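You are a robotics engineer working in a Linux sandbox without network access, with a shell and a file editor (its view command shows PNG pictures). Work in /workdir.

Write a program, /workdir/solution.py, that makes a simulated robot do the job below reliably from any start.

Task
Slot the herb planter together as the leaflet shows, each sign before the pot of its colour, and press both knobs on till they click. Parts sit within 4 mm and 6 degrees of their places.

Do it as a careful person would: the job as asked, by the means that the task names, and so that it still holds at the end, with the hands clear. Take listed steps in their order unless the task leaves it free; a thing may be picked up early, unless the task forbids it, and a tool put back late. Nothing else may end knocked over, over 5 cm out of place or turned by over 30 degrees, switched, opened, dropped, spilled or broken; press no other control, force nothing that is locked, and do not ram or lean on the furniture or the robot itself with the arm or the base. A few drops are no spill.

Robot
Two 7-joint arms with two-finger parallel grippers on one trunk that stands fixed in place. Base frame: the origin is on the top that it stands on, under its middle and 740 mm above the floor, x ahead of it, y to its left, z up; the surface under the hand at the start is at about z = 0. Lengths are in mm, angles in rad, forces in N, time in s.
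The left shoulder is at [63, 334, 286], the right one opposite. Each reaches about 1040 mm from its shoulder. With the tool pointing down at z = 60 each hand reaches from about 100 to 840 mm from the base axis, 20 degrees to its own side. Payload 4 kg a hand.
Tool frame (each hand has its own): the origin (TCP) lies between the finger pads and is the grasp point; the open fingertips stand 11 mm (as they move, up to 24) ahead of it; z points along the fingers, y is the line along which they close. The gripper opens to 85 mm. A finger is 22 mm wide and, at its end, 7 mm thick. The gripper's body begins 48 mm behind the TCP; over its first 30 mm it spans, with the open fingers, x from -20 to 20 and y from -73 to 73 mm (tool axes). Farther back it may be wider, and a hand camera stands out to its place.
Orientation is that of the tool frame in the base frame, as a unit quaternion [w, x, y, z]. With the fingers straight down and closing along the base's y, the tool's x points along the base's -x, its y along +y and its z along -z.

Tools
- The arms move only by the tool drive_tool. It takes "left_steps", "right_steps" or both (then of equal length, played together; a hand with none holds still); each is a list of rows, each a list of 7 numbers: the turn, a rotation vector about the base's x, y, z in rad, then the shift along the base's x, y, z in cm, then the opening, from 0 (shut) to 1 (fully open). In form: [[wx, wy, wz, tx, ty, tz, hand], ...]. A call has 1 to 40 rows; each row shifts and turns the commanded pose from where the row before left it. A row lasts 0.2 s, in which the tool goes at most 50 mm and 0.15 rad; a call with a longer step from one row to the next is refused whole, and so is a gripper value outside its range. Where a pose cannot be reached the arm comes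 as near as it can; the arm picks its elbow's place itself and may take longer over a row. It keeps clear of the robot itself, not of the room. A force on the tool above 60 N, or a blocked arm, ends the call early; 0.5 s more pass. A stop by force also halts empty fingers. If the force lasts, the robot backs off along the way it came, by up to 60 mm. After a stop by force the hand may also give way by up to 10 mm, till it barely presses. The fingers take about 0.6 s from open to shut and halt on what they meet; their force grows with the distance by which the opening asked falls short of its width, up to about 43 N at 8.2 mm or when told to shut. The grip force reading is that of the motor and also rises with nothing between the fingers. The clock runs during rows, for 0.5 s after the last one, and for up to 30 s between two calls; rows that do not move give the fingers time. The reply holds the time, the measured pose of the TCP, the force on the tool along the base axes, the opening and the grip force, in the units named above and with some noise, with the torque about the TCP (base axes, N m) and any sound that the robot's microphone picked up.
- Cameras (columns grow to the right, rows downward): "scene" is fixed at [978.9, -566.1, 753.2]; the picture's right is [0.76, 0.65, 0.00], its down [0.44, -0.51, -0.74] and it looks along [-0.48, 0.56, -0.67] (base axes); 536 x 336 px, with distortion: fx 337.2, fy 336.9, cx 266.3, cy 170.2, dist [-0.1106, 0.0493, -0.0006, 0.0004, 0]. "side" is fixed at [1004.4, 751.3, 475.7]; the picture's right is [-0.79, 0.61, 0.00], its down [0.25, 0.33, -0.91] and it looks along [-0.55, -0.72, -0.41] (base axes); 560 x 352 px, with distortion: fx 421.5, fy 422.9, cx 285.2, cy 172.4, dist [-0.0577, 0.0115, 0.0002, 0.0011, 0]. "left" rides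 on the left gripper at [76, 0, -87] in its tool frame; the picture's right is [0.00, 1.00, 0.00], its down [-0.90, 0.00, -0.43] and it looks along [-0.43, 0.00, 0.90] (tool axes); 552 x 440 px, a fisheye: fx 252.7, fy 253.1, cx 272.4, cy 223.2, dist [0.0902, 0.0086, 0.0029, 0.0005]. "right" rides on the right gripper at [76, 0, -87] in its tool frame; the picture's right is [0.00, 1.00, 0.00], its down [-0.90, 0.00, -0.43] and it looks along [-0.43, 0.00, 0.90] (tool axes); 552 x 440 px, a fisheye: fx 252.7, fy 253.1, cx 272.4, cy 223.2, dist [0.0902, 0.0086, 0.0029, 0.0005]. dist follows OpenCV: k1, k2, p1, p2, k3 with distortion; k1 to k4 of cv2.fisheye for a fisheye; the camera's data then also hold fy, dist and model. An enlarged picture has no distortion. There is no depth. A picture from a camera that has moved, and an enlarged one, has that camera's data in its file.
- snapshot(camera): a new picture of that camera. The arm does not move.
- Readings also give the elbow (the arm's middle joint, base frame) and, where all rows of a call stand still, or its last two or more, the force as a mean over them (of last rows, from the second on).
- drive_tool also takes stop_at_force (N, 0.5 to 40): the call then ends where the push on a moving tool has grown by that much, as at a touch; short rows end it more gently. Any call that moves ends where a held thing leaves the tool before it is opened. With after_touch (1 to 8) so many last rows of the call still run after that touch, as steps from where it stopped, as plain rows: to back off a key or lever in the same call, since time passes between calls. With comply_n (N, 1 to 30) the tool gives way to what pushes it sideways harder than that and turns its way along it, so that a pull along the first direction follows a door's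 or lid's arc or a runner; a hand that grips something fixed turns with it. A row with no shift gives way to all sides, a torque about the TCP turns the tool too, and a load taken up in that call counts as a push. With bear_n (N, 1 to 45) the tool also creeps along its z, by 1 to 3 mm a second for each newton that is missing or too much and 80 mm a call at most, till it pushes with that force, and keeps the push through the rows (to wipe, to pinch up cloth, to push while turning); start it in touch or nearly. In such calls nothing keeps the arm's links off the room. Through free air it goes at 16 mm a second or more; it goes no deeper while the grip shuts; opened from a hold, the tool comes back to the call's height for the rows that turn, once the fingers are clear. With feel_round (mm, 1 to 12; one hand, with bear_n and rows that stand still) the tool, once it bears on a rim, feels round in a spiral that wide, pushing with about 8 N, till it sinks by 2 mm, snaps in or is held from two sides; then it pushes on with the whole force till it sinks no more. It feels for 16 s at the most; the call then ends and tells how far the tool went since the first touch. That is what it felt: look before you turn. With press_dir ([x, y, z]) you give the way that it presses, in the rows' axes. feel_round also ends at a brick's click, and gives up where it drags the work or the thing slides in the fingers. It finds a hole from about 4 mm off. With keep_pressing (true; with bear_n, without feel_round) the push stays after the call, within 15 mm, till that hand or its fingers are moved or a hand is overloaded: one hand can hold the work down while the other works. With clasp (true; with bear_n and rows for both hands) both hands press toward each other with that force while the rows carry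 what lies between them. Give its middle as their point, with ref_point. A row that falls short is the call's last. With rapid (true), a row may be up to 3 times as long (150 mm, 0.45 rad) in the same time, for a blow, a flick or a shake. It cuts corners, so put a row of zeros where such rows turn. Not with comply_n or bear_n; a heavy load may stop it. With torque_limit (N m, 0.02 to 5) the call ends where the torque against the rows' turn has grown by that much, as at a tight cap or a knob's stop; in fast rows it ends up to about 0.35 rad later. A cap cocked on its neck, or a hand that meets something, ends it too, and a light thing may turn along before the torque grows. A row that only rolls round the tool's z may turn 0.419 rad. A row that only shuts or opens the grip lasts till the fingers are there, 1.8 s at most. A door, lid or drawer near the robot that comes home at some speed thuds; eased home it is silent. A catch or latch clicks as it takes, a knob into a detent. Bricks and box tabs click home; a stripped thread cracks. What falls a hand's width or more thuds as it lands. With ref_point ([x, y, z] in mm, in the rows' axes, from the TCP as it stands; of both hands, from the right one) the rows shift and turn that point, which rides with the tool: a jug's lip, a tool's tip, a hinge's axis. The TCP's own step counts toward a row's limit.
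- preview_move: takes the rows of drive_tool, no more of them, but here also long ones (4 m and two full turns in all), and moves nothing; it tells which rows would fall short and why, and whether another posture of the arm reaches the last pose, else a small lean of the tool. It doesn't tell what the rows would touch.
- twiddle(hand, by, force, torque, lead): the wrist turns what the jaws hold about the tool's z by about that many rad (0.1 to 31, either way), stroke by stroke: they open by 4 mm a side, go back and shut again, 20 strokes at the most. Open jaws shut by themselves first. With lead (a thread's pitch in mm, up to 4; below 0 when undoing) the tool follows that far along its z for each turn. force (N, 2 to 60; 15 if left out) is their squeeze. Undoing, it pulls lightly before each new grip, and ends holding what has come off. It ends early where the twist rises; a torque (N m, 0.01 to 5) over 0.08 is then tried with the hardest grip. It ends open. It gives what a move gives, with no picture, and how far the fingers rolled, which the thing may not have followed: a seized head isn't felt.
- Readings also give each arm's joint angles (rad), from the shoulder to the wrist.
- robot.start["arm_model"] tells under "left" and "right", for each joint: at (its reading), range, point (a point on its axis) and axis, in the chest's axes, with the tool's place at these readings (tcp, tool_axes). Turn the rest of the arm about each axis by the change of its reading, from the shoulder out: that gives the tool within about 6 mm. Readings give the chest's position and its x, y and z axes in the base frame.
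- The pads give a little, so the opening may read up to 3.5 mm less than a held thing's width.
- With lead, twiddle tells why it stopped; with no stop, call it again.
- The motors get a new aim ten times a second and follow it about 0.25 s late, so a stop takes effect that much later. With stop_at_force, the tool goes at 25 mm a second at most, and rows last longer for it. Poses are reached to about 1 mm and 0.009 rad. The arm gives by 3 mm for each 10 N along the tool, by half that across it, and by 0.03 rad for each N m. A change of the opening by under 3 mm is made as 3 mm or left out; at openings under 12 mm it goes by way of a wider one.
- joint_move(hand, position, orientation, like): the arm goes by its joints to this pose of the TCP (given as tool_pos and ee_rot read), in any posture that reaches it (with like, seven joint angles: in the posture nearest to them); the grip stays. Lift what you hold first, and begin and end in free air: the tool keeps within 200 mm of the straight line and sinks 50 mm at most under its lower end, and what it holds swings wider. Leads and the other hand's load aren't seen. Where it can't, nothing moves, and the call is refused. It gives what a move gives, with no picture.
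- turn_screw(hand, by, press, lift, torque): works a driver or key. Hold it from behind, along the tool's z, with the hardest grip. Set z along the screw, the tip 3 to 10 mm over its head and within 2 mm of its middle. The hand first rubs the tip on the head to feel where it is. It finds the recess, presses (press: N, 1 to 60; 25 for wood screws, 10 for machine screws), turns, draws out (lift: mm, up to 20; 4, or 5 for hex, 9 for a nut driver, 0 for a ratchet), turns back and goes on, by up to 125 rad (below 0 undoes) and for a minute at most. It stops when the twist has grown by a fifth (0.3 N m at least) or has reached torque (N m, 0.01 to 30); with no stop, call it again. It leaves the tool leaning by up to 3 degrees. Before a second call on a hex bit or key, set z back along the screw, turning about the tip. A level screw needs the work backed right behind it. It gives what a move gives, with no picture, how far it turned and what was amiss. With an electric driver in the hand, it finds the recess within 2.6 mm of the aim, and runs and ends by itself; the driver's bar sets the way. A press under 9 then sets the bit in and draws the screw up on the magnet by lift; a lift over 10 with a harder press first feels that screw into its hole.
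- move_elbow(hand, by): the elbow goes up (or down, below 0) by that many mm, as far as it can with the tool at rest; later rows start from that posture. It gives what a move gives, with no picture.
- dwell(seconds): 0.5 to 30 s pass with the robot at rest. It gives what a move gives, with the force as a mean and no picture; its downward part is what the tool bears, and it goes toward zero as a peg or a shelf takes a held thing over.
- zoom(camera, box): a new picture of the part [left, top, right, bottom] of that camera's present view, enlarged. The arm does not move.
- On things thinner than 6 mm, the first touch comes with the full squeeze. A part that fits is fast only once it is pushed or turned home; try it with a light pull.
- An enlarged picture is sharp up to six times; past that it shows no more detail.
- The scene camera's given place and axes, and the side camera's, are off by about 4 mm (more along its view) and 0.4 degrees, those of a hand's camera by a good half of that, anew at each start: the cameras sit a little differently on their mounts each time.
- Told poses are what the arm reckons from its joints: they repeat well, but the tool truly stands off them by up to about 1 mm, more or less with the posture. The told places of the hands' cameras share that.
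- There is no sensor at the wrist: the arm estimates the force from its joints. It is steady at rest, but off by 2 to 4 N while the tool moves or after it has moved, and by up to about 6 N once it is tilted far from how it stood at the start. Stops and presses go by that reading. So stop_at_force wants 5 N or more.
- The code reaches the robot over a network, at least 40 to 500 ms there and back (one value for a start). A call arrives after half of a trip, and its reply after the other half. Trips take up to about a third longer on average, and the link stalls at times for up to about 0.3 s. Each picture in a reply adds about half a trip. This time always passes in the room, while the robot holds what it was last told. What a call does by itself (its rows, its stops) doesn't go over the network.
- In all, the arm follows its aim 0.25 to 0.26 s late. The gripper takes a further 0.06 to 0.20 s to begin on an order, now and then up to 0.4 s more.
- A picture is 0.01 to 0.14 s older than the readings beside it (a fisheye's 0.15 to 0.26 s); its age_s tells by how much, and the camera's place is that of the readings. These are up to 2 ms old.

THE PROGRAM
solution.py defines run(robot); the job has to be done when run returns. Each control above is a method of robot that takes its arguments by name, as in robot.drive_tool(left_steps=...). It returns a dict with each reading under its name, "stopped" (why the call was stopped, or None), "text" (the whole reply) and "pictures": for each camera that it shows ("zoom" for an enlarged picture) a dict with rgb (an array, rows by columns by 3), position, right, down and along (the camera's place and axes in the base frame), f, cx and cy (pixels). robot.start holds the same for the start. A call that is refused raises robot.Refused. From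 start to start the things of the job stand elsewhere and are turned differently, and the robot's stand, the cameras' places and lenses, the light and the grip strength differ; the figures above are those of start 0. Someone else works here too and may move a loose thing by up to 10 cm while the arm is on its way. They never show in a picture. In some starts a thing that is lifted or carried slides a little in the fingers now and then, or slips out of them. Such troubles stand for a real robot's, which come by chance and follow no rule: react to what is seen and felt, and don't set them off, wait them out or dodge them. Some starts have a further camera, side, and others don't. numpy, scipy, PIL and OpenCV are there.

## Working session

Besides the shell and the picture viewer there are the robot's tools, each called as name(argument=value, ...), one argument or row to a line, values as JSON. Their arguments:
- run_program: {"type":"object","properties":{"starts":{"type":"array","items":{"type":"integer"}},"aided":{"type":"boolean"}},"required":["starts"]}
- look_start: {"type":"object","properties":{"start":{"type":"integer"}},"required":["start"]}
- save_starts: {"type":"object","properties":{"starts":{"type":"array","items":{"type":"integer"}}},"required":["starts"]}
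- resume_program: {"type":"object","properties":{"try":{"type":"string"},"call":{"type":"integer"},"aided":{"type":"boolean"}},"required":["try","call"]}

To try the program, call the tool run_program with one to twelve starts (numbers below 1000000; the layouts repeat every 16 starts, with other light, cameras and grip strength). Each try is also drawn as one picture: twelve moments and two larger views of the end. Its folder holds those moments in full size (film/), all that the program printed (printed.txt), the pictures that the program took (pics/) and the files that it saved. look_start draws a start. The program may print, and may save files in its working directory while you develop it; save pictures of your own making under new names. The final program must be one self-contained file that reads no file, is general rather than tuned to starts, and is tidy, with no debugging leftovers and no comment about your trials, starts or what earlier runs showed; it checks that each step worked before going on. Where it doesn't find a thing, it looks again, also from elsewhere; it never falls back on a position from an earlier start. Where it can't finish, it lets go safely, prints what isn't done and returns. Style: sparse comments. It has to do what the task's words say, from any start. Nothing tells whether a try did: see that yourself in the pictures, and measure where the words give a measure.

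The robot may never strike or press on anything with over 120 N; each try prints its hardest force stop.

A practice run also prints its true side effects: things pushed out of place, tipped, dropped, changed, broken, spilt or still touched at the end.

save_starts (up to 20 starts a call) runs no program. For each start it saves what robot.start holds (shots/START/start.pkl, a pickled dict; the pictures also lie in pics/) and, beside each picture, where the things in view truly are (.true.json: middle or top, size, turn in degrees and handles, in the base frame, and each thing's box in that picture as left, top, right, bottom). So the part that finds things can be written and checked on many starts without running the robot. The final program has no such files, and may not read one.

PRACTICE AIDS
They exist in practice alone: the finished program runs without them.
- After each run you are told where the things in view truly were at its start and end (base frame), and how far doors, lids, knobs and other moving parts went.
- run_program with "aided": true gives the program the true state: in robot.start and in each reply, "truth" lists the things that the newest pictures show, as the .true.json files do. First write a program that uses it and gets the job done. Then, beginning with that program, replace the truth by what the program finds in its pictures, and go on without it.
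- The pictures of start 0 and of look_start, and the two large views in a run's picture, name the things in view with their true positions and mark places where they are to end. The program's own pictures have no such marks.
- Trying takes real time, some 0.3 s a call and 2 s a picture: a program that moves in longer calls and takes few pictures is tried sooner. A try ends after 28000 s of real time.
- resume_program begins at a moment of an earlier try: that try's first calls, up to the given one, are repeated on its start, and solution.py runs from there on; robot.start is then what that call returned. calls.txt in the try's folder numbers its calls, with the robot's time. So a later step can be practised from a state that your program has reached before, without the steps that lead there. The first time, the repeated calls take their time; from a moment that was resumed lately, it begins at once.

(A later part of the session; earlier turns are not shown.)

```bash
cd /workdir && sed -n 1,40p src/b_fit.py; cat src/c_rig.py src/d_plan.py
```

```text
# ---------------------------------------------------------------- fitting models to pictures

class View:
    """An enlarged (pinhole) picture, its camera's pose and the grippers that may block it."""

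    def __init__(self, camera, picture, mount, grippers):
        self.camera, self.grippers = camera, grippers
        self.told = camera_pose(picture)
        self.T = self.told @ mount
        self.f, self.centre = picture["f"], np.array([picture["cx"], picture["cy"]])
        self.rgb = cv2.GaussianBlur(np.asarray(picture["rgb"], np.float32), (0, 0), 0.7)
        self.size = np.array(self.rgb.shape[1::-1])

    @property
    def eye(self):
        return self.T[:3, 3]

    def project(self, points):
        p = apply(inv(self.T), points)
        depth = np.maximum(p[..., 2], 1)
        return p[..., :2] / depth[..., None] * self.f + self.centre, depth

    def sees(self, points, blockers):
        pixel, _ = self.project(points)
        seen = ((pixel > 4) & (pixel < self.size - 5)).all(1)
        for shape, T in self.grippers + blockers:
            index = np.flatnonzero(seen)
            off_ray = np.cross(unit(points[index] - self.eye), apply(T, shape.middle) - self.eye)
            index = index[norm(off_ray) < shape.radius]
            if len(index):
                seen[index] = ~shape.hides(T, self.eye, points[index])
        return seen

    @cached_property
    def materials(self):
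        """For each material, how many pixels away the nearest colour that may be it lies."""
        hue, saturation, value = cv2.split(cv2.cvtColor(self.rgb, cv2.COLOR_RGB2HSV))

        def tint(middle, width, least):
            return (np.abs((hue - middle + 180) % 360 - 180) < width) & (saturation > least) & (value > 7)
# ---------------------------------------------------------------- the robot

UPPER_ARM, FOREARM, WRIST = 421, 314, 310
WIDEST_ELBOW, WIDEST_WRIST = 440, 535
EASY_POSTURE = [0, 0.3, 0, 1.5, 0, 1.35, 0]


class Trouble(Exception):
    """A step did not work out."""


class Missing(Exception):
    """The job cannot go on."""


def other(hand):
    return HANDS[hand == "left"]


def unwrapped(yaw, near):
    return (yaw - near + np.pi) % (2 * np.pi) - np.pi + near


def yaw_of(T):
    return np.arctan2(T[..., 1, 0] + T[..., 0, 1], T[..., 0, 0] - T[..., 1, 1])


def lean_of(T):
    return swing(-Z, T[:3, 2])


def lens_pixels(lens, points):
    """Where points, given in a camera's own axes, fall in its plain picture."""
    k, radius = lens.get("dist", np.zeros(4)), norm(points[:, :2])
    theta = np.arctan2(radius, points[:, 2])
    t = theta.clip(0, 1.3) if lens.get("model") == "fisheye" else np.tan(theta.clip(0, 0.9))
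    flat = unit(points[:, :2]) * (t * (1 + k[0] * t ** 2 + k[1] * t ** 4))[:, None]
    return flat * (lens["f"], lens.get("fy", lens["f"])) + (lens["cx"], lens["cy"])


class Rig:
    def __init__(self, robot):
        self.robot, self.state, self.sounds = robot, robot.start, []
        self.lenses = robot.start["pictures"]
        self.fixed = [name for name in self.lenses if name not in HANDS]
        self.mount = {name: np.eye(4) for name in self.lenses}
        self.bracket = {hand: inv(self.tool(hand)) @ camera_pose(self.lenses[hand]) for hand in HANDS}
        self.aim = {hand: self.tool(hand) for hand in HANDS}
        self.jaws = {hand: min(85.0, self.opening(hand)) for hand in HANDS}
        chest = pose(np.transpose(robot.start["chest axes"]), robot.start["chest position"])
        self.shoulder = {hand: apply(chest, robot.start["arm_model"][hand]["point"][1]) for hand in HANDS}

    def call(self, control, **arguments):
        try:
            self.state = getattr(self.robot, control)(**arguments)
        except self.robot.Refused as refusal:
            raise Trouble(f"{control} was refused: {refusal}") from refusal
        self.sounds.append(str(self.state.get("heard")))

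    def tool(self, hand):
        w, *xyz = self.state[f"{hand}_ee_rot"]
        return pose(Rotation.from_quat([*xyz, w]).as_matrix(), self.state[f"{hand}_tool_pos"])

    def opening(self, hand):
        return self.state[f"{hand}_opening"]

    def force(self, hand):
        return np.array(self.state[f"{hand}_wrist_force"])

    def joints(self, hand):
        return self.state[f"{hand}_joint angles"]

    def arm(self, hand, T):
        """The distance, bearing and elevation of the wrist from the shoulder, for tool poses."""
        line = T[..., :3, 3] - WRIST * T[..., :3, 2] - self.shoulder[hand]
        return norm(line), np.arctan2(line[..., 1], line[..., 0]), np.arcsin(unit(line)[..., 2])

    def effort(self, hand, T):
        """How awkward tool poses are for an arm; infinite for those that it should not try."""
        span, bearing, rise = self.arm(hand, T)
        rise = rise - np.arccos(np.clip((span ** 2 + FOREARM ** 2 - UPPER_ARM ** 2) / (2 * span * FOREARM), -1, 1))
        forearm = np.stack([np.cos(bearing) * np.cos(rise), np.sin(bearing) * np.cos(rise), np.sin(rise)], -1)
        bend, lean = (np.arccos(np.clip((T[..., :3, 2] * way).sum(-1), -1, 1)) for way in (forearm, -Z))
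        twist = np.abs(unwrapped(yaw_of(T) - bearing, 0))
        strain = np.maximum(span - 690, 0) / 45 + np.maximum(0.25 - bend, 0) * 4 + (twist / 2.6) ** 4
        possible = (span > 270) & (span < 728) & (bend < 1.95) & (twist < 2.6) & (lean < 1.3)
        possible &= np.abs(T[..., 1, 3] - WRIST * T[..., 1, 2]) < WIDEST_WRIST
        return np.where(possible, lean + lean ** 2 + strain, np.inf)

    def path(self, hand, goals, speed):
        """Row by row poses through the goals, easing in and out and turning the way the wrist allows."""
        poses = [self.aim[hand]]
        twist = self.joints(hand)[6] * (-1 if hand == "left" else 1)
        yaw, lean = unwrapped(yaw_of(poses[0]), self.arm(hand, poses[0])[1] + twist), lean_of(poses[0])
        for goal in goals:
            start = poses[-1][:3, 3]
            new_yaw, new_lean = unwrapped(yaw_of(goal), 0.85 * self.arm(hand, goal)[1] + 0.15 * yaw), lean_of(goal)
            rows = max(norm(goal[:3, 3] - start) / (0.2 * speed), (abs(new_yaw - yaw) + norm(new_lean - lean)) / 0.145)
            pace = np.r_[0.3, 0.7, np.ones(max(0, int(np.ceil(rows - 2)))), 0.7, 0.3] if rows > 0.3 else np.ones(1)
            for s in np.cumsum(pace) / pace.sum():
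                R = rot(lean + s * (new_lean - lean)) @ rot(Z * (yaw + s * (new_yaw - yaw)))
                poses.append(pose(R, start + s * (goal[:3, 3] - start)) @ DOWN)
            yaw, lean = new_yaw, new_lean
        return poses[1:]

    def steps(self, hand, poses):
        rows = [np.r_[rotvec(b[:3, :3] @ a[:3, :3].T), (b - a)[:3, 3] / 10, self.jaws[hand] / 85]
                for a, b in zip([self.aim[hand], *poses], poses)]
        return {f"{hand}_steps": np.round(rows, 6).tolist()}

    def can_follow(self, hand, goals):
        poses = self.path(hand, goals, 1000)
        try:
            reply = self.robot.preview_move(**self.steps(hand, poses[::-(len(poses) // 40 + 1)][::-1]))
        except self.robot.Refused:
            return False
        return "fall short" not in reply["text"]

    def drive(self, hand, poses, **options):
        """Plays the poses; tells whether all were reached."""
        for first in range(0, len(poses), 40):
            chunk = poses[first:first + 40]
            self.call("drive_tool", **self.steps(hand, chunk), **options)
            if self.state["stopped"] or "out of reach" in self.state["text"]:
                self.aim[hand] = self.tool(hand)
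                return False
            self.aim[hand] = chunk[-1]
        return True

    def sweep(self, hand, poses):
        """Plays the poses in legs with little turning, so that the elbow cannot swing far out unnoticed."""
        turned = np.cumsum(norm(np.array(*self.steps(hand, poses).values())[:, :3]))
        legs = turned // (turned[-1] / (turned[-1] // 0.7 + 1) + 1e-3)
        for leg in np.unique(legs):
            if turned[-1] > 0.15 and abs(self.state[f"{hand}_elbow"][1]) > WIDEST_ELBOW:
                self.lift_elbow(hand)
            if not self.drive(hand, np.array(poses)[legs == leg]):
                break

    def move(self, hand, *goals, speed=200, slack=0):
        """Moves through free air, and keeps the reckoned aim in step with where the hand arrives."""
        goal = goals[-1]
        for route in (goals, [goal]):
            self.sweep(hand, self.path(hand, route, speed) + [goal])
            if self.state["stopped"]:
                raise Trouble(self.state["stopped"])
            here = self.tool(hand)
            twist, offset = rotvec(here[:3, :3] @ goal[:3, :3].T), (here - goal)[:3, 3]
            if norm(offset) < 3 and norm(twist) < 0.04:
                self.aim[hand] = pose(rot(0.2 * twist) @ goal[:3, :3], goal[:3, 3] + 0.2 * offset)
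                return
            note("  missed", offset, twist, self.force(hand))  #dev
            if self.force(hand) @ unit(offset) > 4:
                raise Trouble(f"the {hand} hand has met something")
            self.aim[hand] = here
            if norm(offset) + 100 * norm(twist) < slack:
                return
            if norm(offset) > 20:
                break
        raise Trouble(f"the {hand} hand did not get where it was sent")

    def creep(self, hand, goal, force, speed=25):
        """Moves till the goal or a touch; tells whether the way was free."""
        return self.drive(hand, self.path(hand, [goal], speed), stop_at_force=force)

    def grip(self, hand, opening):
        self.jaws[hand] = float(np.clip(opening, 0, 85))
        self.drive(hand, [self.aim[hand]] * 2)

    def lift_elbow(self, hand):
        with suppress(Trouble):
            self.call("move_elbow", hand=hand, by=100)
            self.aim[hand] = self.tool(hand)

    def unwind(self, hand, goal):
        """Goes by the joints to the easiest posture for a pose, if the arm has a way there."""
        *xyz, w = Rotation.from_matrix(goal[:3, :3]).as_quat().tolist()
        with suppress(Trouble):
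            self.call("joint_move", hand=hand, position=goal[:3, 3].tolist(), orientation=[w, *xyz], like=EASY_POSTURE)
            self.aim[hand] = self.tool(hand)

    def relax(self, hand):
        """In free air: undoes a flipped shoulder or wrist, and lifts the elbow."""
        angles = self.joints(hand)
        if min(angles[1], angles[5]) < 0 or abs(angles[4]) > 1.5:
            self.unwind(hand, self.tool(hand))
        sideways = unit(np.cross(Z, self.tool(hand)[:3, 3] - self.shoulder[hand]))
        if abs((self.state[f"{hand}_elbow"] - self.shoulder[hand]) @ sideways) > 110:
            self.lift_elbow(hand)

    def view(self, camera, points, margin):
        """An enlarged picture of the points, or None if they are out of the camera's sight."""
        lens = self.lenses[camera]
        told = self.tool(camera) @ self.bracket[camera] if camera in HANDS else camera_pose(lens)
        local = apply(inv(told @ self.mount[camera]), np.atleast_2d(points))
        pixels, pad = lens_pixels(lens, local), (margin * lens["f"] / norm(local))[:, None]
        size = np.array(lens["rgb"].shape[1::-1])
        lo, hi = (pixels - pad).min(0).clip(0, size), (pixels + pad).max(0).clip(0, size)
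        if (hi - lo).min() < 4:
            return None
        aspect = np.ones(2) if camera in HANDS else size / size[0]
        half = np.minimum(aspect * max(((hi - lo) / aspect).max(), size[0] / 7), size) / 2
        centre = ((lo + hi) / 2).clip(half, size - half)
        try:
            reply = self.robot.zoom(camera=camera, box=np.r_[centre - half, centre + half].round(1).tolist())
        except self.robot.Refused:
            return None
        grippers = [(gripper_shape(round(self.opening(hand))), self.tool(hand)) for hand in HANDS]
        return View(camera, reply["pictures"]["zoom"], self.mount[camera], grippers)

    def views(self, cameras, points, margin=12):
        return [v for v in (self.view(camera, points, margin) for camera in cameras) if v]


# ---------------------------------------------------------------- room to move, and ways to hold

ROUND = ("pot", "knob")
ROOM_LO, ROOM_HI = np.array([60, -590]), np.array([860, 590])
MARGINS = (1, 4, 8, 14)
SPARE_OPENINGS = (16, 10, 7)
SHALLOWNESS = np.linspace(0, 0.5, 16)
MIDDLE, HOVER, DRAW_BACK = np.array([500, 0, 0]), shift(z=80), shift(z=-140)

# The place, the line of closing, the width there, the most and the least that the fingertips
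# reach past the place, and how much worse than the best pinch it is.
PINCHES = {
    "panel": [((0, 0, 118), X, 6, 26, 0, 0), ((0, 0, 112), Y, 28, 14, 1.5, 1.5), ((0, 0, 68), Y, 28, 12, 1.5, 1.2),
              ((0, 0, 90), Y, 28, 12, 1.5, 1.4), ((0, 0, 143), Y, 10, 6, 1.5, 2.2), ((0, 0, -1), Y, 68, 6, 1.5, 2),
              ((0, -36, 25), X, 6, 10, 0, 1.5), ((0, 36, 25), X, 6, 10, 0, 1.5)],
    "rail": [((x, 0, 20), Y, 6, 11, 0, abs(x) / 50) for x in (0, -30, 30, -80, 80)]
            + [((x, 0, 18), Z, 36, 8, 1.5, 1 + abs(x) / 100) for x in (0, -25, 25, -50, 50, -85, 85)],
    "deck": [((x, 6, 3), X, 19, 12, 1.5, 0) for x in (-34, 34)]
            + [((0, y, 3), Z, 6, 8, 0, 1.5) for y in (-43, 43)],
    "bar": [((x, 0, 4.5), Y, 26, 11, 2, abs(x) / 50) for x in (0, -40, 40, -80, 80)]
           + [((x, 0, 4.5), Z, 9, 8, 0, 1 + abs(x) / 100) for x in (0, -50, 50)],
    "pot": [((0, 0, 56), X, 56, 10, 3, 0), ((0, 0, 20), X, 47, 12, 0, 2), ((26, 0, 56), X, 4, 7, 3, 2)],
    "sign": [((0, y, 41), X, 52, 7, 1 + abs(y), abs(y) / 50) for y in (0, -5, 5)]
            + [((0, 0, 42), Y, 5, 8, 0, 1.2), ((0, 0, 13), X, 12, 6, 1, 0.5)],
    "knob": [((0, 0, 8), X, 22, 6, 1, 0)],
}

# How far a part that is already threaded may be left to sink by its own weight.
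FREE_FALL = {"panel": 2, "rail": 5, "deck": 10, "pot": 12, "sign": 15, "bar": 5, "knob": 4}

# The tool's pose is in the part's frame; the opening is the one to come with.
Grasp = namedtuple("Grasp", "cost hand tool width opening")


def symmetries(part):
    about = shift(*part.shape.middle.round(1))
    if part.kind in ROUND:
        return np.array([turn(Z, a) for a in range(0, 360, 15)])
    axes = {"bar": (X, Y, Z), "deck": (Y,)}.get(part.kind, (Z,))
    return np.array([np.eye(4)] + [about @ turn(axis, 180) @ inv(about) for axis in axes])


def most_like(part, T, reference):
    """Of the poses that look the same as T, the nearest to a reference."""
    D = inv(T) @ reference
    if part.kind in ROUND:
        return T @ pose(rot(Z * np.arctan2(D[1, 0] - D[0, 1], D[0, 0] + D[1, 1])))
    return T @ max(symmetries(part), key=lambda S: np.trace(S[:3, :3].T @ D[:3, :3]))


def resting_turns(kind):
    """The ways in which a part can lie on a flat top, the upright one first."""
    others = {"panel": [(Y, 90)], "rail": [(X, 90)], "bar": [(X, 90)], "sign": [(X, 90)], "deck": [],
              "pot": [(X, 82), (X, 180)], "knob": [(X, 90), (X, 180)]}[kind]
    return np.array([np.eye(4)] + [turn(*way) for way in others])


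class Grip:
    """A way to pinch a part: tool poses in the part's frame, from the deepest to the shallowest."""

    def __init__(self, tool, width, slack, dislike):
        self.tool, self.width, self.dislike = tool, width, dislike
        self.back = np.linspace(0, slack, len(SHALLOWNESS))

    @cached_property
    def tools(self):
        return np.array([self.tool @ shift(z=-back) for back in self.back])


@lru_cache(None)
def grips_of(kind):
    grips = []
    spins, flips = (range(0, 360, 15), (0,)) if kind in ROUND else ((0,), (0, 180))
    for (place, line, width, most, least, dislike), spin in product(PINCHES[kind], spins):
        inward = -Y if line[2] else -Z
        start = turn(Z, spin) @ pose(np.column_stack([np.cross(line, inward), line, inward]), place)
        for lean, flip in product([-8, 8, *range(0, 360, 15)], flips):
            tool = start @ turn(Y, lean) @ turn(Z, flip) @ shift(z=most - reach(width))
            grips.append(Grip(tool, width, most - least, dislike))
    return grips


@lru_cache(64)
def gripper_body(*openings):
    """Points on the gripper at these openings, and which of the margins each has to keep."""
    points = np.vstack([gripper_shape(opening).points for opening in openings])
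    points = points[np.unique((points / 2).round(), axis=0, return_index=True)[1]]
    return points, (points[:, 2] < -20).astype(int) + (points[:, 2] < -100)


class Relief:
    """The heights of a cloud of points, widened by each of the margins."""

    def __init__(self, points, lo=ROOM_LO, hi=ROOM_HI, ground=0.0, margins=MARGINS):
        self.lo, self.size = lo, hi - lo
        points = points[((points[:, :2] > lo) & (points[:, :2] < hi)).all(1)]
        top, maps = np.full(self.size, ground, np.float32), []
        np.maximum.at(top, self.cells(points), points[:, 2].astype(np.float32))
        for margin, step in zip(margins, np.diff((0, *margins))):
            top = cv2.dilate(top, cv2.getStructuringElement(cv2.MORPH_ELLIPSE, (2 * step + 1,) * 2))
            maps.append(top + 0.4 * margin)
        self.maps = np.array(maps)

    def cells(self, points):
        cell = (points[..., :2] - self.lo).astype(int).clip(0, self.size - 1)
        return cell[..., 0], cell[..., 1]

    def overlap(self, poses, points, margin):
        """For each pose of a body, how far it would have to rise to be clear."""
        bodies = (apply_each(some, points) for some in np.array_split(poses, len(poses) * len(points) // 100000 + 1))
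        return np.concatenate([(self.maps[(margin, *self.cells(body))] - body[..., 2]).max(1) for body in bodies])

    def room(self, spots, height):
        """How far each spot is from anything that stands higher than that."""
        return cv2.distanceTransform((self.maps[0] < height).astype(np.uint8), cv2.DIST_L2, 3)[self.cells(spots)]


def overlap_ahead(cloud, tool, openings):
    """For each opening, how far short of a pose a gripper that comes along its fingers has to stop."""
    ahead = Relief(apply(inv(tool @ DOWN), cloud), np.array([-70, -95]), np.array([110, 95]), -999, MARGINS[:3])
    return np.array([ahead.overlap(DOWN[None], *gripper_body(opening))[0] for opening in openings])


class Planner:
    """Weighs up ways to take one part and to seat it, among the other things as they stand."""

    def __init__(self, rig, part, things, seat, variety=0.0):
        self.rig, self.part, self.variety = rig, part, variety
        others = np.vstack([thing.points for thing in things if thing is not part])
        self.cloud, self.relief = np.vstack([others, part.points]), Relief(others)
        self.lo, self.hi = np.array([others[:, 0].max() - 300, others[:, 1].min() + 30]), others.max(0)[:2] - 30
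        self.seats, self.overlaps = seat @ symmetries(part), {}
        self.taking = lru_cache(None)(self.taking)

    def taking(self, grip):
        """For each depth of a grip, the cost of taking the part so and the opening to come with."""
        tools = self.part.T @ grip.tools
        openings = np.array([grip.width + spare for spare in SPARE_OPENINGS])
        clear = grip.back >= overlap_ahead(self.cloud, tools[0], openings)[:, None]
        clear &= np.abs(apply(tools[0], gripper_shape(85).hull)[:, 1]).max() < ROOM_HI[1]
        for row, opening in zip(clear, openings):
            row[row] = self.relief.overlap(tools[row], *gripper_body(grip.width, opening)) <= 0
        widest = clear.argmax(0)
        return np.where(clear.any(0), 0.2 * widest + SHALLOWNESS, np.inf), openings[widest]

    def release_height(self, tools, width, tight=False):
        """How far above its seat a part has to be let go, for each tool pose."""
        key = (tools.round(2) + 0).tobytes(), width, tight
        if key not in self.overlaps:
            points, margins = gripper_body(width, width + SPARE_OPENINGS[-1])
            self.overlaps[key] = self.relief.overlap(tools, points, 0 if tight else margins).clip(0)
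        return self.overlaps[key]

    def releasing(self, tools, width, tight=False):
        height = self.release_height(tools, width, tight) / FREE_FALL[self.part.kind]
        return np.where(height <= 1 + 0.2 * tight, 0.3 * height, np.inf)

    def grasps(self, hands, take=True, seat=True, count=8):
        """The cheapest grasps that serve to take the part, to seat it, or both."""
        grips, found = grips_of(self.part.kind), {}
        tools = np.array([grip.tool for grip in grips])
        bounds = np.array([grip.dislike + RANDOM.uniform(0, self.variety) for grip in grips]) + np.array(
            [(self.rig.effort(hand, HOVER @ self.seats[:, None] @ tools) if seat else np.zeros((1, 1)))
             + (self.rig.effort(hand, HOVER @ self.part.T @ tools) if take else 0) for hand in hands])
        enough = np.inf
        for h, s, g in np.column_stack(np.unravel_index(bounds.argsort(None), bounds.shape)):
            if bounds[h, s, g] >= enough:
                break
            grip = grips[g]
            cost, openings = SHALLOWNESS, np.full(len(SHALLOWNESS), grip.width + SPARE_OPENINGS[0])
            release = self.releasing(self.seats[s] @ grip.tools, grip.width) if seat else 0
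            if take and np.isfinite(release).any():
                cost, openings = self.taking(grip)
            cost = cost + release + bounds[h, s, g]
            k = cost.argmin()
            if cost[k] < found.get((h, g), [np.inf])[0]:
                found[h, g] = Grasp(cost[k], hands[h], grip.tools[k], grip.width, openings[k])
                if len(found) >= count:
                    enough = sorted(grasp.cost for grasp in found.values())[count - 1]
        return sorted(found.values(), key=lambda grasp: grasp.cost)[:count]

    def seatings(self, grasp):
        """The ways round in which a held part can be seated, each as a grasp, the best first."""
        tools = symmetries(self.part) @ grasp.tool
        costs = self.rig.effort(grasp.hand, HOVER @ self.seats[0] @ tools)
        roomy, tight = (self.releasing(self.seats[0] @ tools, grasp.width, tight) for tight in (False, True))
        costs = costs + np.minimum(roomy, tight + 0.5)
        return [grasp._replace(tool=tools[k]) for k in costs.argsort() if np.isfinite(costs[k])]

    def gets_past(self, mover, holder):
        skin = moved(holder.tool, gripper_shape(holder.width).skin, 1)
        cloud = np.vstack([skin[:, :3] + 3 * skin[:, 3:6], self.part.shape.points])
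        return overlap_ahead(cloud, mover.tool, [mover.opening])[0] <= 0

    def handovers(self, givers):
        """Pairs of grasps by which one hand can pass the part to the other, ready to be seated."""
        pairs = []
        for giver, taker in product(givers, self.grasps(HANDS, take=False, count=60)):
            half = np.radians(angle(giver.tool[:3, 2], taker.tool[:3, 2])) / 2
            if giver.hand != taker.hand and 0.6 < half < 1.1:
                pairs.append((giver.cost + taker.cost + half, giver, taker))
        for _, giver, taker in sorted(pairs, key=lambda pair: pair[0])[:1500]:
            if self.gets_past(taker, giver) and self.gets_past(giver, taker):
                yield giver, taker

    def at_bare_spot(self, turns, near):
        """The part, turned in these ways, on the barest bit of table near a point."""
        shape, poses = self.part.shape, turns.copy()
        spots = np.array(list(product(*map(np.arange, self.lo, self.hi, (10, 10)), [0])))
        merit = np.minimum(self.relief.room(spots, 3), shape.radius + 70) - 0.05 * norm(spots - near)
        poses[:, :3, 3] = spots[merit.argmax()] - turns[:, :3, :3] @ shape.middle
        poses[:, 2, 3] += self.relief.overlap(poses, np.vstack([shape.hull, shape.points[::20]]), 1)
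        return poses

    def meetings(self, giver, taker):
        """Poses of the part in the air at which both hands can hold it, the easiest first."""
        turns = np.array([pose(R) for R in Rotation.random(3000, RANDOM).as_matrix()])
        poses = self.at_bare_spot(turns, MIDDLE)
        costs = sum(self.rig.effort(grasp.hand, HOVER @ poses @ tool)
                    for grasp in (giver, taker) for tool in (grasp.tool, grasp.tool @ DRAW_BACK))
        for k in costs.argsort()[:np.isfinite(costs).sum()]:
            overlaps = self.relief.overlap(poses[k] @ [giver.tool, taker.tool], gripper_body(85)[0], 3)
            yield shift(z=np.max(overlaps, initial=0) + 35) @ poses[k]

    def set_downs(self, grasps):
        """Grasps, each with the poses on bare table in which it can leave the part; the most upright first."""
        for rest in resting_turns(self.part.kind):
            turns = np.array([turn(Z, yaw) @ rest @ symmetries(self.part) for yaw in range(0, 360, 30)])
            poses = self.at_bare_spot(np.vstack(turns), self.part.middle * (1, 1, 0)).reshape(turns.shape)
            for grasp in grasps:
                costs = self.rig.effort(grasp.hand, poses @ grasp.tool)
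                easy = poses[np.arange(len(poses)), costs.argmin(1)][costs.min(1) < 2.2]
                clear = easy[self.relief.overlap(easy @ grasp.tool, *gripper_body(grasp.width)) < 4]
                if len(clear):
                    yield grasp, clear

    def drags(self):
        """Hands, touches and shifts with which shut fingertips can draw the part into the open."""
        part, points = self.part, self.part.points[::4]
        spots = moved(part.T, part.shape.skin, 1)
        spots = spots[spots[:, 5] > 0.85 * spots[:, 5].max(), :3]
        spots = spots[~part.shape.hides(part.T, part.middle + 5000 * Z, spots + Z)]
        spots = spots[norm(spots - points.mean(0)).argsort()[::len(spots) // 8 + 1]]
        paths = []
        for yaw in range(0, 360, 15):
            path = np.array([shift(*turn(Z, yaw)[:3, 0] * length) for length in range(0, 130, 8)])
            overlap, middle = self.relief.overlap(path, points, 0), apply_each(path, part.middle[None])[:, 0, :2]
            room = self.relief.room(apply_each(path, points), points[:, 2].mean() + 1).clip(0, 70)
            merit = room.min(1) + room.mean(1) - np.arange(len(path)) - norm(middle - middle.clip(self.lo, self.hi))
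            merit[np.maximum.accumulate(overlap) > max(overlap[0], 0) + 2.5] = -np.inf
            paths.append((merit.max() - merit[0], path[:merit.argmax() + 1]))
        for gain, path in sorted(paths, key=lambda p: -p[0]):
            for spot, yaw in product(spots if gain > 4 else [], sorted(range(-120, 121, 30), key=abs)):
                touch = downward(spot + reach(0) * Z, yaw)
                if self.relief.overlap(path[::-3] @ touch, *gripper_body(0)).max() <= 0:
                    yield min(HANDS, key=lambda hand: self.rig.effort(hand, HOVER @ touch)), touch, path[-1]
                    break

    def ways_to_take(self, hands):
        """Grasps to take the part with: those that seat it directly, then those that need a new hold."""
        yield from self.grasps(hands)
        givers = self.grasps(hands, seat=False, count=500)
        yield from (giver for giver, _ in islice(self.handovers(givers), 4))
        yield from (giver for giver, _ in islice(self.set_downs(givers), 10))
```

```bash
cd /workdir && cat src/e_bench.py
```

```text
# ---------------------------------------------------------------- where things are

LOOKOUTS = ((490, 330, 320), (580, 190, 290), (400, 430, 290))
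FOUND, SURE = 0.4, 0.6
IN_HAND = (0.7, 3, 0.7), (2, 0.5, 2)
KNOB_TURNS = [turn(Z, yaw) @ turn(X, tilt) for tilt, step in ((0, 360), (20, 90), (90, 45), (180, 360))
              for yaw in range(0, 360, step)]
CORNERS = np.array(list(product((-1, 1), (-1, 1), (0,))))


def lookout(hand, place=LOOKOUTS[0]):
    return downward(np.multiply(place, (1, 1 if hand == "left" else -1, 1)), 0)


def as_one(parts):
    whole = copy(parts[0])
    whole.shape = joined(parts)
    return whole


def move_along(parts, T):
    """Moves parts together, so that the first comes to the given pose."""
    motion = T @ inv(parts[0].T)
    for part in parts:
        part.T = motion @ part.T


def arch(poses, heights):
    """Four waypoints that keep a straight path above the given heights; none if it is already."""
    if (heights <= poses[:, 2, 3]).all():
        return []
    top = heights.max()
    first, last = np.flatnonzero(heights > top - 25)[[0, -1]]

    def foot(slope):
        share = np.arange(len(slope)) / max(len(slope), 1)
        return ((slope - share * top) / (1 - share)).max() if len(slope) else top

    stops = [(0, foot(heights[:first])), (first, top), (last, top), (-1, foot(heights[:last:-1]))]
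    return [shift(z=max(0, height - poses[k, 2, 3])) @ poses[k] for k, height in stops]


def strewn(part, centre, yaw):
    """Many ways in which a part may lie round a place; a good share lies close by and along the given yaw."""
    shape, count = part.shape, 24000 if part.kind == "knob" else 72000
    ranges = RANDOM.choice([(50, 50, 0, 0.1), (130, 130, 0, 1), (130, 130, 0, 1)], count)
    spread = RANDOM.uniform(-ranges, ranges)
    tilts = RANDOM.normal(0, RANDOM.choice((0, 0, 0.3, 1), (count, 1)) * (shape.levers.min() / shape.levers) ** 0.6)
    yaws = np.radians(yaw) + np.pi * (spread[:, 3] + RANDOM.integers(2, size=count))
    poses = RANDOM.choice(resting_turns(part.kind), count)
    poses[:, :3, :3] = rot(np.outer(yaws, Z)) @ rot(tilts) @ poses[:, :3, :3]
    poses[:, :3, 3] = centre + spread[:, :3] - poses[:, :3, :3] @ shape.middle
    return poses


class Bench:
    """Keeps track of the things on the table and moves the hands among them."""

    def __init__(self, robot):
        self.rig = Rig(robot)
        self.cameras = list(self.rig.lenses)
        self.floor, self.leaflet = Part("floor"), Part("leaflet")
        self.panels = [Part("panel", None, (x, 0, 7), (u, 66, 6)) for x, u in ((-110, 62.5), (110, 110.5))]
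        rails = [Part("rail", None, (0, y, 24), (0, v, 6)) for y, v in ((41, 76), (-41, 114))]
        self.deck, bar = Part("deck", None, (0, 0, 60), (0, -59.5, 20)), Part("bar", None, (0, 0, 138), (0, 33, 20))
        pots = [Part("pot", colour, (x, 6, 18), (*place, 6))
                for colour, x, place in zip(COLOURS, (-68, 0, 68), ((-97.5, 90), (-9.5, 90), (-53.5, 14)))]
        signs = [Part("sign", colour, (x, -31, 36), (*place, 6))
                 for colour, x, place in zip(COLOURS, (-68, 0, 68), SIGN_STANDS)]
        knobs = [Part("knob", None, (x, 0, 147), (107, -56, 6)) for x in (-110, 110)]
        self.order = [*self.panels, *rails, self.deck, *pots, *signs, bar, *knobs]
        self.kits = [[Part("pot board"), *self.panels, *pots, *signs], [Part("rail board"), *rails, self.deck, bar]]
        self.things = [self.floor, self.leaflet, *(kit[0] for kit in self.kits), *self.order]
        self.built, self.lost = [self.floor], {}
        self.held = self.grasp = None

    def known(self, but=()):
        return [thing for thing in self.things if thing.T is not None and thing not in but]

    def relief(self, but):
        return Relief(np.vstack([np.zeros((1, 3))] + [thing.points for thing in self.known(but)]))

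    def holds(self, hand):
        return self.held is not None and self.grasp.hand == hand

    def follow_hand(self):
        if self.held:
            self.held.T = self.rig.tool(self.grasp.hand) @ inv(self.grasp.tool)

    def look(self, points, margin=15, cameras=None):
        self.follow_hand()
        return self.rig.views(self.cameras if cameras is None else cameras, points, margin)

    def route(self, hand, goal):
        """Waypoints that lead over whatever stands between the hand and the goal."""
        body = gripper_body(round(self.rig.opening(hand)), round(self.rig.jaws[hand]))[0][::5]
        if self.holds(hand):
            body = np.vstack([body, apply(inv(self.grasp.tool), self.held.shape.points[::3])])
        poses = np.array([self.rig.aim[hand], *self.rig.path(hand, [goal], 30)])
        heights = poses[:, 2, 3] + self.relief([self.held]).overlap(poses, body, 3)
        for clearance in (32, 22, 12) if self.holds(hand) else (14, 6):
            way = arch(poses, heights + clearance) + [goal]
            if np.isfinite(self.rig.effort(hand, np.array(way))).all():
                break
        return way

    def travel(self, hand, goal):
        self.rig.move(hand, *self.route(hand, goal), speed=120 if self.holds(hand) else 200, slack=25)
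        self.follow_hand()

    def park(self, hand, place=LOOKOUTS[0]):
        rig, goal = self.rig, lookout(hand, place)
        if norm(apply(rig.tool(hand), 100 * X) - apply(goal, 100 * X)) < 8:
            return
        self.travel(hand, goal)
        if not self.holds(hand):
            rig.grip(hand, 85)
            rig.relax(hand)

    def plausibility(self, part, scene):
        """From 0 to 1: how far a part keeps out of other things, and rests on one unless it is held."""
        core = apply(part.T, part.shape.skin[::5, :3] - 2 * part.shape.skin[::5, 3:6])
        near = [t for t in scene if norm(t.middle - part.middle) < t.shape.radius + part.shape.radius]
        gaps = [core[:, 2]] + [t.shape.distance(apply(inv(t.T), core)) for t in near]
        clash = sum((gap < 0).mean() for gap in gaps)
        floating = part is not self.held and min(gap.min() for gap in gaps) > 9
        return max(0, 1 - 2 * clash) * (0.65 if floating else 1) * (1 if part.T[2, 2] > 0.7 else 0.93)

    def rating(self, views, part, scene):
        """From 0 to 1: how well the pictures bear a thing's pose out."""
        rating = agreement(views, [part], scene) * min(1, 0.3 + colour_agreement(views, part, scene))
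        if part.kind == "knob" and rating and not end_matches(min(views, key=lambda v: norm(v.eye - part.middle)), part):
            rating *= 0.6
        return rating * self.plausibility(part, scene) if part.kind in PINCHES else rating

    def choose(self, views, part, scene, poses, turns, shifts, frame=None):
        """Fits a part from each pose and keeps the best, favouring the first; gives its rating."""
        results = []
        for T in poses:
            if all(part.shape.gap(T, done) > 1.2 for _, done in results):
                part.T, trial = T, [copy(view) for view in views]
                freedom = Freedom([part], turns, shifts, shift(*part.middle) if frame is None else frame)
                fit(trial, [part], [freedom, *self.leeway(trial, part)], scene, (1.5, 0.5))
                results.append((self.rating(trial, part, scene) - 0.03 * bool(results), part.T))
        note("    choose", part.name, np.array([r for r, _ in results]))  #dev
        rating, part.T = max(results, key=lambda result: result[0])
        return rating

    def leeway(self, views, part):
        """What is left of the cameras' errors; the nearer a camera is, the more it is trusted."""
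        return [Freedom([view], 0.02, 0.6 if norm(view.eye - part.middle) > 260 else 0.05, limit=3) for view in views]

    def confirm(self, part):
        """Takes a close look at a loose part; gives its rating, or 0 if it is not about where it should be."""
        shape, before, scene, views = part.shape, part.T, self.known([part]), self.look(part.points, 22)
        for span, count in ((8, 2), (min(25, shape.radius), 5)):
            guesses = around(shape, before, 500 * count ** 2, np.degrees(0.75 * span / shape.levers), span, before)
            poses = [part.T, *search(views, shape, guesses, tolerance=3 + span / 4, count=count)]
            if part.kind == "knob":
                poses += [shift(*apply(poses[1], shape.middle)) @ T @ shift(*-shape.middle) for T in KNOB_TURNS]
            rating = self.choose(views, part, scene, poses, np.degrees(3 / shape.radius), 2)
            if rating > SURE:
                break
        sunk = self.relief([part, self.held]).overlap(part.T[None], shape.hull, 0)[0] - 0.4
        part.T = shift(z=sunk * (0 < sunk < 2.5)) @ most_like(part, part.T, before) if rating > FOUND else before
        dbg("confirm " + part.name, views, [part], self.things, rating)  #dev
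        return rating if rating > FOUND else 0

    def tiles(self, near, size):
        """Places to look at, from each lookout in turn: the likeliest ones, then all over the table."""
        xs, ys = np.arange(230 + size, 780, 1.8 * size), np.arange(size - 580, 600, 1.8 * size)
        places = sorted([near * (1, 1, 0), *map(np.array, product(xs, ys, [0]))], key=lambda p: norm(p - near))
        for some, post in product((places[:4], places[4:]), LOOKOUTS):
            for hand in sorted(HANDS, key=lambda h: abs(self.rig.aim[h][1, 3])):
                self.park(hand, post)
            yield from some

    def find_group(self, parts, near, cameras):
        """Finds things that stand together, flat on the table."""
        whole, scene, flat = as_one(parts), self.known(parts), np.array([1, 1, 0])
        for centre in self.tiles(near, 200):
            views = self.look(centre + 190 * CORNERS, 12, cameras)
            if views:
                guesses = around(whole.shape, shift(*centre), 30000, 180 * Z, 200 * flat)
                poses = search(views, whole.shape, guesses, scene, Z, flat, tolerance=20, count=3)
                rating = self.choose(views, whole, scene, poses, (0.2, 0.2, 2), (4, 4, 2))
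                dbg("group " + whole.name, views, parts[:0], self.things, rating)  #dev
                if rating > FOUND:
                    return move_along(parts, shift(*whole.T[:2, 3]) @ turn(Z, heading(whole.T)))
        raise Missing(f"the {whole.name} was not found")

    def seek(self, part, centre, yaw):
        """Looks round a place for a part that may lie in any way; gives its rating, or 0 if it is not there."""
        shape, scene, relief = part.shape, self.known([part]), self.relief([part, self.held, self.leaflet])
        views = self.look(centre * (1, 1, 0) + 130 * CORNERS + 30 * Z, shape.radius / 2 + 20)
        if not views:
            return 0
        guesses, feet = strewn(part, centre, yaw), np.vstack([shape.hull, RANDOM.choice(shape.points, 40)])
        guesses[:, 2, 3] += relief.overlap(guesses, feet, 1) - 1.5

        def resting(poses):
            grounded = 0.4 + 0.6 * np.exp(-((relief.overlap(poses, feet, 1) - 2) / 8) ** 2)
            return grounded * ~self.behind_leaflet(apply_each(poses, shape.middle[None])[:, 0])

        poses = [T for known in (scene, ()) for T in
                 search(views, shape, guesses, known, tolerance=np.clip(shape.radius / 3, 7, 20), prior=resting)]
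        rating = self.choose(views, part, scene, poses, 5, 3)
        dbg("loose " + part.name, views, [part], self.things, rating)  #dev
        return self.confirm(part) if rating > FOUND / 4 and not self.behind_leaflet(part.middle) else 0

    def behind_leaflet(self, points):
        local = 0 * points if self.leaflet.T is None else apply(inv(self.leaflet.T), points)
        return (np.abs(local[..., 0]) < self.leaflet.shape.hi[0]) & (local[..., 1] > 5)

    def find_loose(self, part, last):
        """Searches outward from a part's last pose; a doubtful find counts only when no better one turns up."""
        best, found = 0, None
        for count, centre in enumerate(self.tiles(apply(last, part.shape.middle), 130)):
            rating = self.seek(part, centre, heading(last))
            if rating > best:
                best, found = rating, part.T
            part.T = found if best > SURE - 0.02 * count else None
            if part.T is not None:
                return
        raise Missing(f"the {part.name} was not found")

    def find_leaflet(self):
        """The leaflet only matters as something to keep clear of."""
        sheet, flat, place = self.leaflet, np.array([1, 1, 0]), shift(300) @ turn(Z, 90)
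        views = self.look(apply(place, sheet.shape.hull), 90)
        guesses = around(sheet.shape, place, 12000, 35 * Z, (130, 200, 0))
        poses = search(views, sheet.shape, guesses, self.known(), Z, flat, tolerance=20, count=3)
        rating = self.choose(views, sheet, self.known([sheet]), poses, 1, 3)
        dbg("leaflet", views, [sheet], self.things, rating)  #dev
        if rating < FOUND / 2:
            sheet.T = None

    def register(self, views):
        """Moves views together till they show the floor where it is thought to be."""
        if not views:
            raise Trouble("the floor is out of sight")
        floor = copy(self.floor)
        guesses = around(floor.shape, floor.T, 10000, (0, 0, 3), (25, 25, 15))
        poses = search(views, floor.shape, guesses, turns=Z, tolerance=8, count=3)
        if self.choose(views, floor, [], poses, (0.3, 0.3, 1), 3) < FOUND:
            raise Trouble("the floor is not where it was")
        offset, freedom = inv(floor.T) @ self.floor.T, Freedom(views, 0.03, 0.15, self.floor.T)
        freedom.move(np.r_[rotvec(offset[:3, :3]), offset[:3, 3]])
        return freedom

    def calibrate(self):
        """Measures how the cameras sit on their mounts, from looks at the floor from several sides."""
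        rig, floor, looks, freedoms = self.rig, self.floor, {}, []
        for hand in HANDS:
            self.park(other(hand))
            bearing, looks[hand] = np.degrees(rig.arm(hand, downward(floor.middle, 0))[1]), []
            for yaw in (80, 0, -80):
                self.travel(hand, downward(floor.middle + 130 * Z, bearing / 2 + yaw) @ shift(-15))
                views = [v for x in (-70, 70) for v in self.look(apply(floor.T, (x, 0, 18)), 75, [hand])]
                freedoms.append(self.register(views))
                looks[hand] += views
            freedoms.append(Freedom(looks[hand], 0.05, 0.5, floor.T))
            self.park(hand)
        for camera in rig.fixed:
            with suppress(Trouble):
                views = self.look(floor.points, 35, [camera])
                freedoms.append(self.register(views))
                looks[camera] = views
        mounts = {c: Freedom(looks[c], *((0.25, 2.5) if c in HANDS else (0.4, 5))) for c in looks}
        views = sum(looks.values(), [])
        fit(views, [floor], [*freedoms, *mounts.values(), Freedom([floor], 2 * Z, (6, 6, 0))], (), (1.0, 0.5, 0.3))
        dbg("calib", views, [floor], self.things, np.array([agreement([v], [floor]) for v in views]))  #dev
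        note("  strain", np.array([np.abs(f.total / f.spread).max() for f in freedoms]))  #dev
        strained = any(np.abs(f.total / f.spread).max() > 15 for f in freedoms)
        trusted = [c for c in looks if min(agreement([view], [floor]) for view in looks[c]) > 0.7 * FOUND]
        if strained or not set(HANDS) <= set(trusted):
            raise Trouble("the cameras disagree about the floor")
        self.cameras = trusted
        for camera, mount in mounts.items():
            rig.mount[camera] = rig.mount[camera] @ mount.motion

    def sharpen_fixed_cameras(self):
        parts = [self.floor, *self.kits[0], *self.kits[1]]
        looks = {camera: [v for group in (self.built, *self.kits) for v in self.look(group[0].points, 40, [camera])]
                 for camera in self.cameras}
        freedoms = {c: Freedom(looks[c], *((0.02, 0.3) if c in HANDS else (0.3, 4))) for c in looks}
        boards = [Freedom(kit, Z, (2, 2, 0), kit[0].T) for kit in self.kits]
        fit(sum(looks.values(), []), parts, [*freedoms.values(), *boards], self.known())
        dbg("sharpen", sum(looks.values(), []), parts, self.things, np.array([agreement([v], parts) for v in sum(looks.values(), [])]))  #dev
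        for camera in set(looks) - set(HANDS):
            self.rig.mount[camera] = self.rig.mount[camera] @ freedoms[camera].motion

    def survey(self):
        for thing in self.things:
            thing.T = None
        for hand in HANDS:
            self.rig.move(hand, shift(z=max(0, LOOKOUTS[0][2] - self.rig.aim[hand][2, 3])) @ self.rig.aim[hand])
            self.rig.unwind(hand, lookout(hand))
        self.floor.T = shift(z=-100)
        self.find_group(self.built, MIDDLE, ["left"])
        if heading(self.floor.T) < 0:
            self.floor.T = self.floor.T @ turn(Z, 180)
        self.calibrate()
        for kit, side in zip(self.kits, (Y, -Y)):
            for part in kit:
                part.T = shift(z=-200) @ part.stored
            self.find_group(kit, MIDDLE + 300 * side, HANDS)
        self.sharpen_fixed_cameras()
        self.find_leaflet()

    def review(self):
        """Checks where everything is, and looks for whatever has moved."""
        for hand in sorted(HANDS, key=lambda h: self.rig.aim[h][2, 3]):
            self.park(hand)
        for group in (self.built, *self.kits):
            views, before = self.look(np.vstack([part.points for part in group])), group[0].T
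            fit(views, group, [Freedom(group, Z, (2, 2, 0), before), *self.leeway(views, group[0])], self.known())
            dbg("review", views, group, self.things, agreement(views, group, self.known()))  #dev
            if agreement(views, group, self.known()) < FOUND:
                self.find_group(group, group[0].middle, self.cameras)
                if group is self.built and self.deck not in group:
                    move_along(group, most_like(self.floor, self.floor.T, before))
        for part in self.known([self.held]):
            if part in self.order and not (self.stays(part) if part in self.built else self.confirm(part)):
                self.lose(part)
        for part in list(self.lost):
            self.find_loose(part, self.lost[part])
            del self.lost[part]

    def lose(self, part):
        self.unpack(part)
        self.built = [thing for thing in self.built if thing is not part]
        self.lost[part], part.T = part.T, None
        if part is self.held:
            self.held = None

    def unpack(self, part):
        self.kits = [[thing for thing in kit if thing is not part] for kit in self.kits]

    def mates(self, part):
        """The points of a part that lead the way, and the places on the planter that take them."""
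        x, y, _ = part.seat[:3, 3]
        tabs = [apply(panel.T, (0, 0, 150)) for panel in self.panels]
        if part.kind == "panel":
            return np.outer((-24, 24), Y), apply(self.floor.T, [(x, -24, 18), (x, 24, 18)])
        if part.kind == "rail":
            return np.outer((-110, 110), X), np.array([apply(panel.T, (0, y, 53)) for panel in self.panels])
        if part.kind in ("deck", "bar"):
            return np.outer((-110, 110), X), np.array(tabs)
        return np.zeros((1, 3)), np.array([tabs[int(x > 0)] if part.kind == "knob" else apply(self.deck.T, (x, y, 6))])

    def mouth(self, part):
        """A part's pose as it begins to enter its place."""
        tips, holes = self.mates(part)
        yaw = heading(self.floor.T)
        if len(tips) > 1:
            yaw = np.degrees(np.arctan2(*(holes[1] - holes[0])[1::-1]) - np.arctan2(*(tips[1] - tips[0])[1::-1]))
        return shift(*holes.mean(0)) @ turn(Z, yaw)

    def refit_planter(self, views, focus):
        """Fits the planter, with the play of its joints, together with the part in the hand."""
        base = shift(*self.floor.T[:2, 3]) @ turn(Z, heading(self.floor.T))
        move_along(self.built, base)
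        freedoms = [Freedom(self.built, (0.1, 0.1, 1), (2, 2, 0.7), base), *self.leeway(views, focus)]
        for part in self.built[1:]:
            if part.kind == "panel":
                freedoms.append(Freedom([part], (0.1, 1, 0.3), (0.2, 0.2, 0.1), part.T @ shift(z=11)))
            else:
                part.T = base @ part.seat
                freedoms.append(Freedom([part], (0.05 if part is self.deck else 0.5, 0.05, 0.2), (0.4, 0.4, 0.1)))
        if self.held:
            freedoms.append(Freedom([self.held], *IN_HAND, self.rig.tool(self.grasp.hand)))
        fit(views, self.built + [self.held] * bool(self.held), freedoms, self.known())
        borne_out, visible = np.transpose([support(views, [part], self.known()) for part in self.built])
        note("    planter", borne_out / (visible + 1), visible.round())  #dev
        return borne_out.sum() > FOUND * visible.sum() and (borne_out > FOUND / 2 * (visible - 100)).all()

    def refit_held(self, views):
        """Measures how the part lies in the fingers; it may have slid along them."""
        part, tool = self.held, self.rig.tool(self.grasp.hand)
        before, scene, along = part.T, self.known([part]), X + Z
        for count, turns, shifts in ((1500, 8, 10), (15000, 90, 60)):
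            guesses = around(part.shape, before, count, turns * Y, shifts * along, tool)
            poses = search(views, part.shape, guesses, (), Y, along, tool, 3 + shifts / 6, 2)
            rating = self.choose(views, part, scene, [before, *poses], *IN_HAND, tool)
            if rating > FOUND:
                break
        part.T = most_like(part, part.T, before)
        self.grasp = self.grasp._replace(tool=inv(part.T) @ tool)
        dbg("held " + part.name, views, [part], self.things, rating)  #dev
        if rating < FOUND / 2:
            raise Trouble(f"the {part.name} cannot be made out in the hand")

    def gauge(self):
        """Measures the held part and its place against each other."""
        part, hand = self.held, self.grasp.hand
        self.follow_hand()
        holes = self.mates(part)[1]
        views = self.look(np.vstack([part.points, holes]), 25, [hand])
        for points in holes if np.ptp(holes, axis=0).max() > 100 else [holes]:
            views += self.look(points, 35, [hand])
        views += self.look(np.vstack([part.points, self.floor.points]), 10, [c for c in self.cameras if c != hand])
        self.refit_held(views)
        steady = self.refit_planter(views, part)
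        dbg("gauge " + part.name, views, self.built + [part], self.things, np.array([agreement(views, self.built, self.known())] + [agreement([v], [part], self.known()) for v in views]))  #dev
        if not steady:
            raise Trouble("the planter is not where it was")
        self.grasp = self.grasp._replace(tool=inv(part.T) @ self.rig.tool(hand))

    def is_seated(self, part):
        """Looks at a part that was left in the planter, and notes how it lies."""
        seat, scene = self.floor.T @ part.seat, self.known([part])
        views = self.look(apply(seat, part.shape.hull), 25)
        guesses = around(part.shape, shift(z=8) @ seat, 2500, np.degrees(7 / part.shape.radius), (3, 3, 10))
        rating = self.choose(views, part, scene, [seat, *search(views, part.shape, guesses, tolerance=5, count=2)], 1.5, 1)
        part.T = most_like(part, part.T, seat)
        off = inv(seat) @ part.T  #dev
        dbg("seated " + part.name, views, [part], self.things, np.r_[rating, off[:3, 3], np.degrees(rotvec(off[:3, :3]))])  #dev
        return rating > 0.7 * FOUND and self.at_seat(part)

    def at_seat(self, part):
        seat = self.floor.T @ part.seat
        twist = np.degrees(norm(rotvec((inv(seat) @ most_like(part, part.T, seat))[:3, :3])))
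        return norm(part.middle - apply(seat, part.shape.middle)) < 3.2 and twist < (12 if part.kind == "knob" else 5.5)

    def stays(self, part):
        """Tells whether a part is still in its place; the deck locks the panels and rails in."""
        return (part.kind in ("panel", "rail") and self.deck in self.built) or self.is_seated(part)
```

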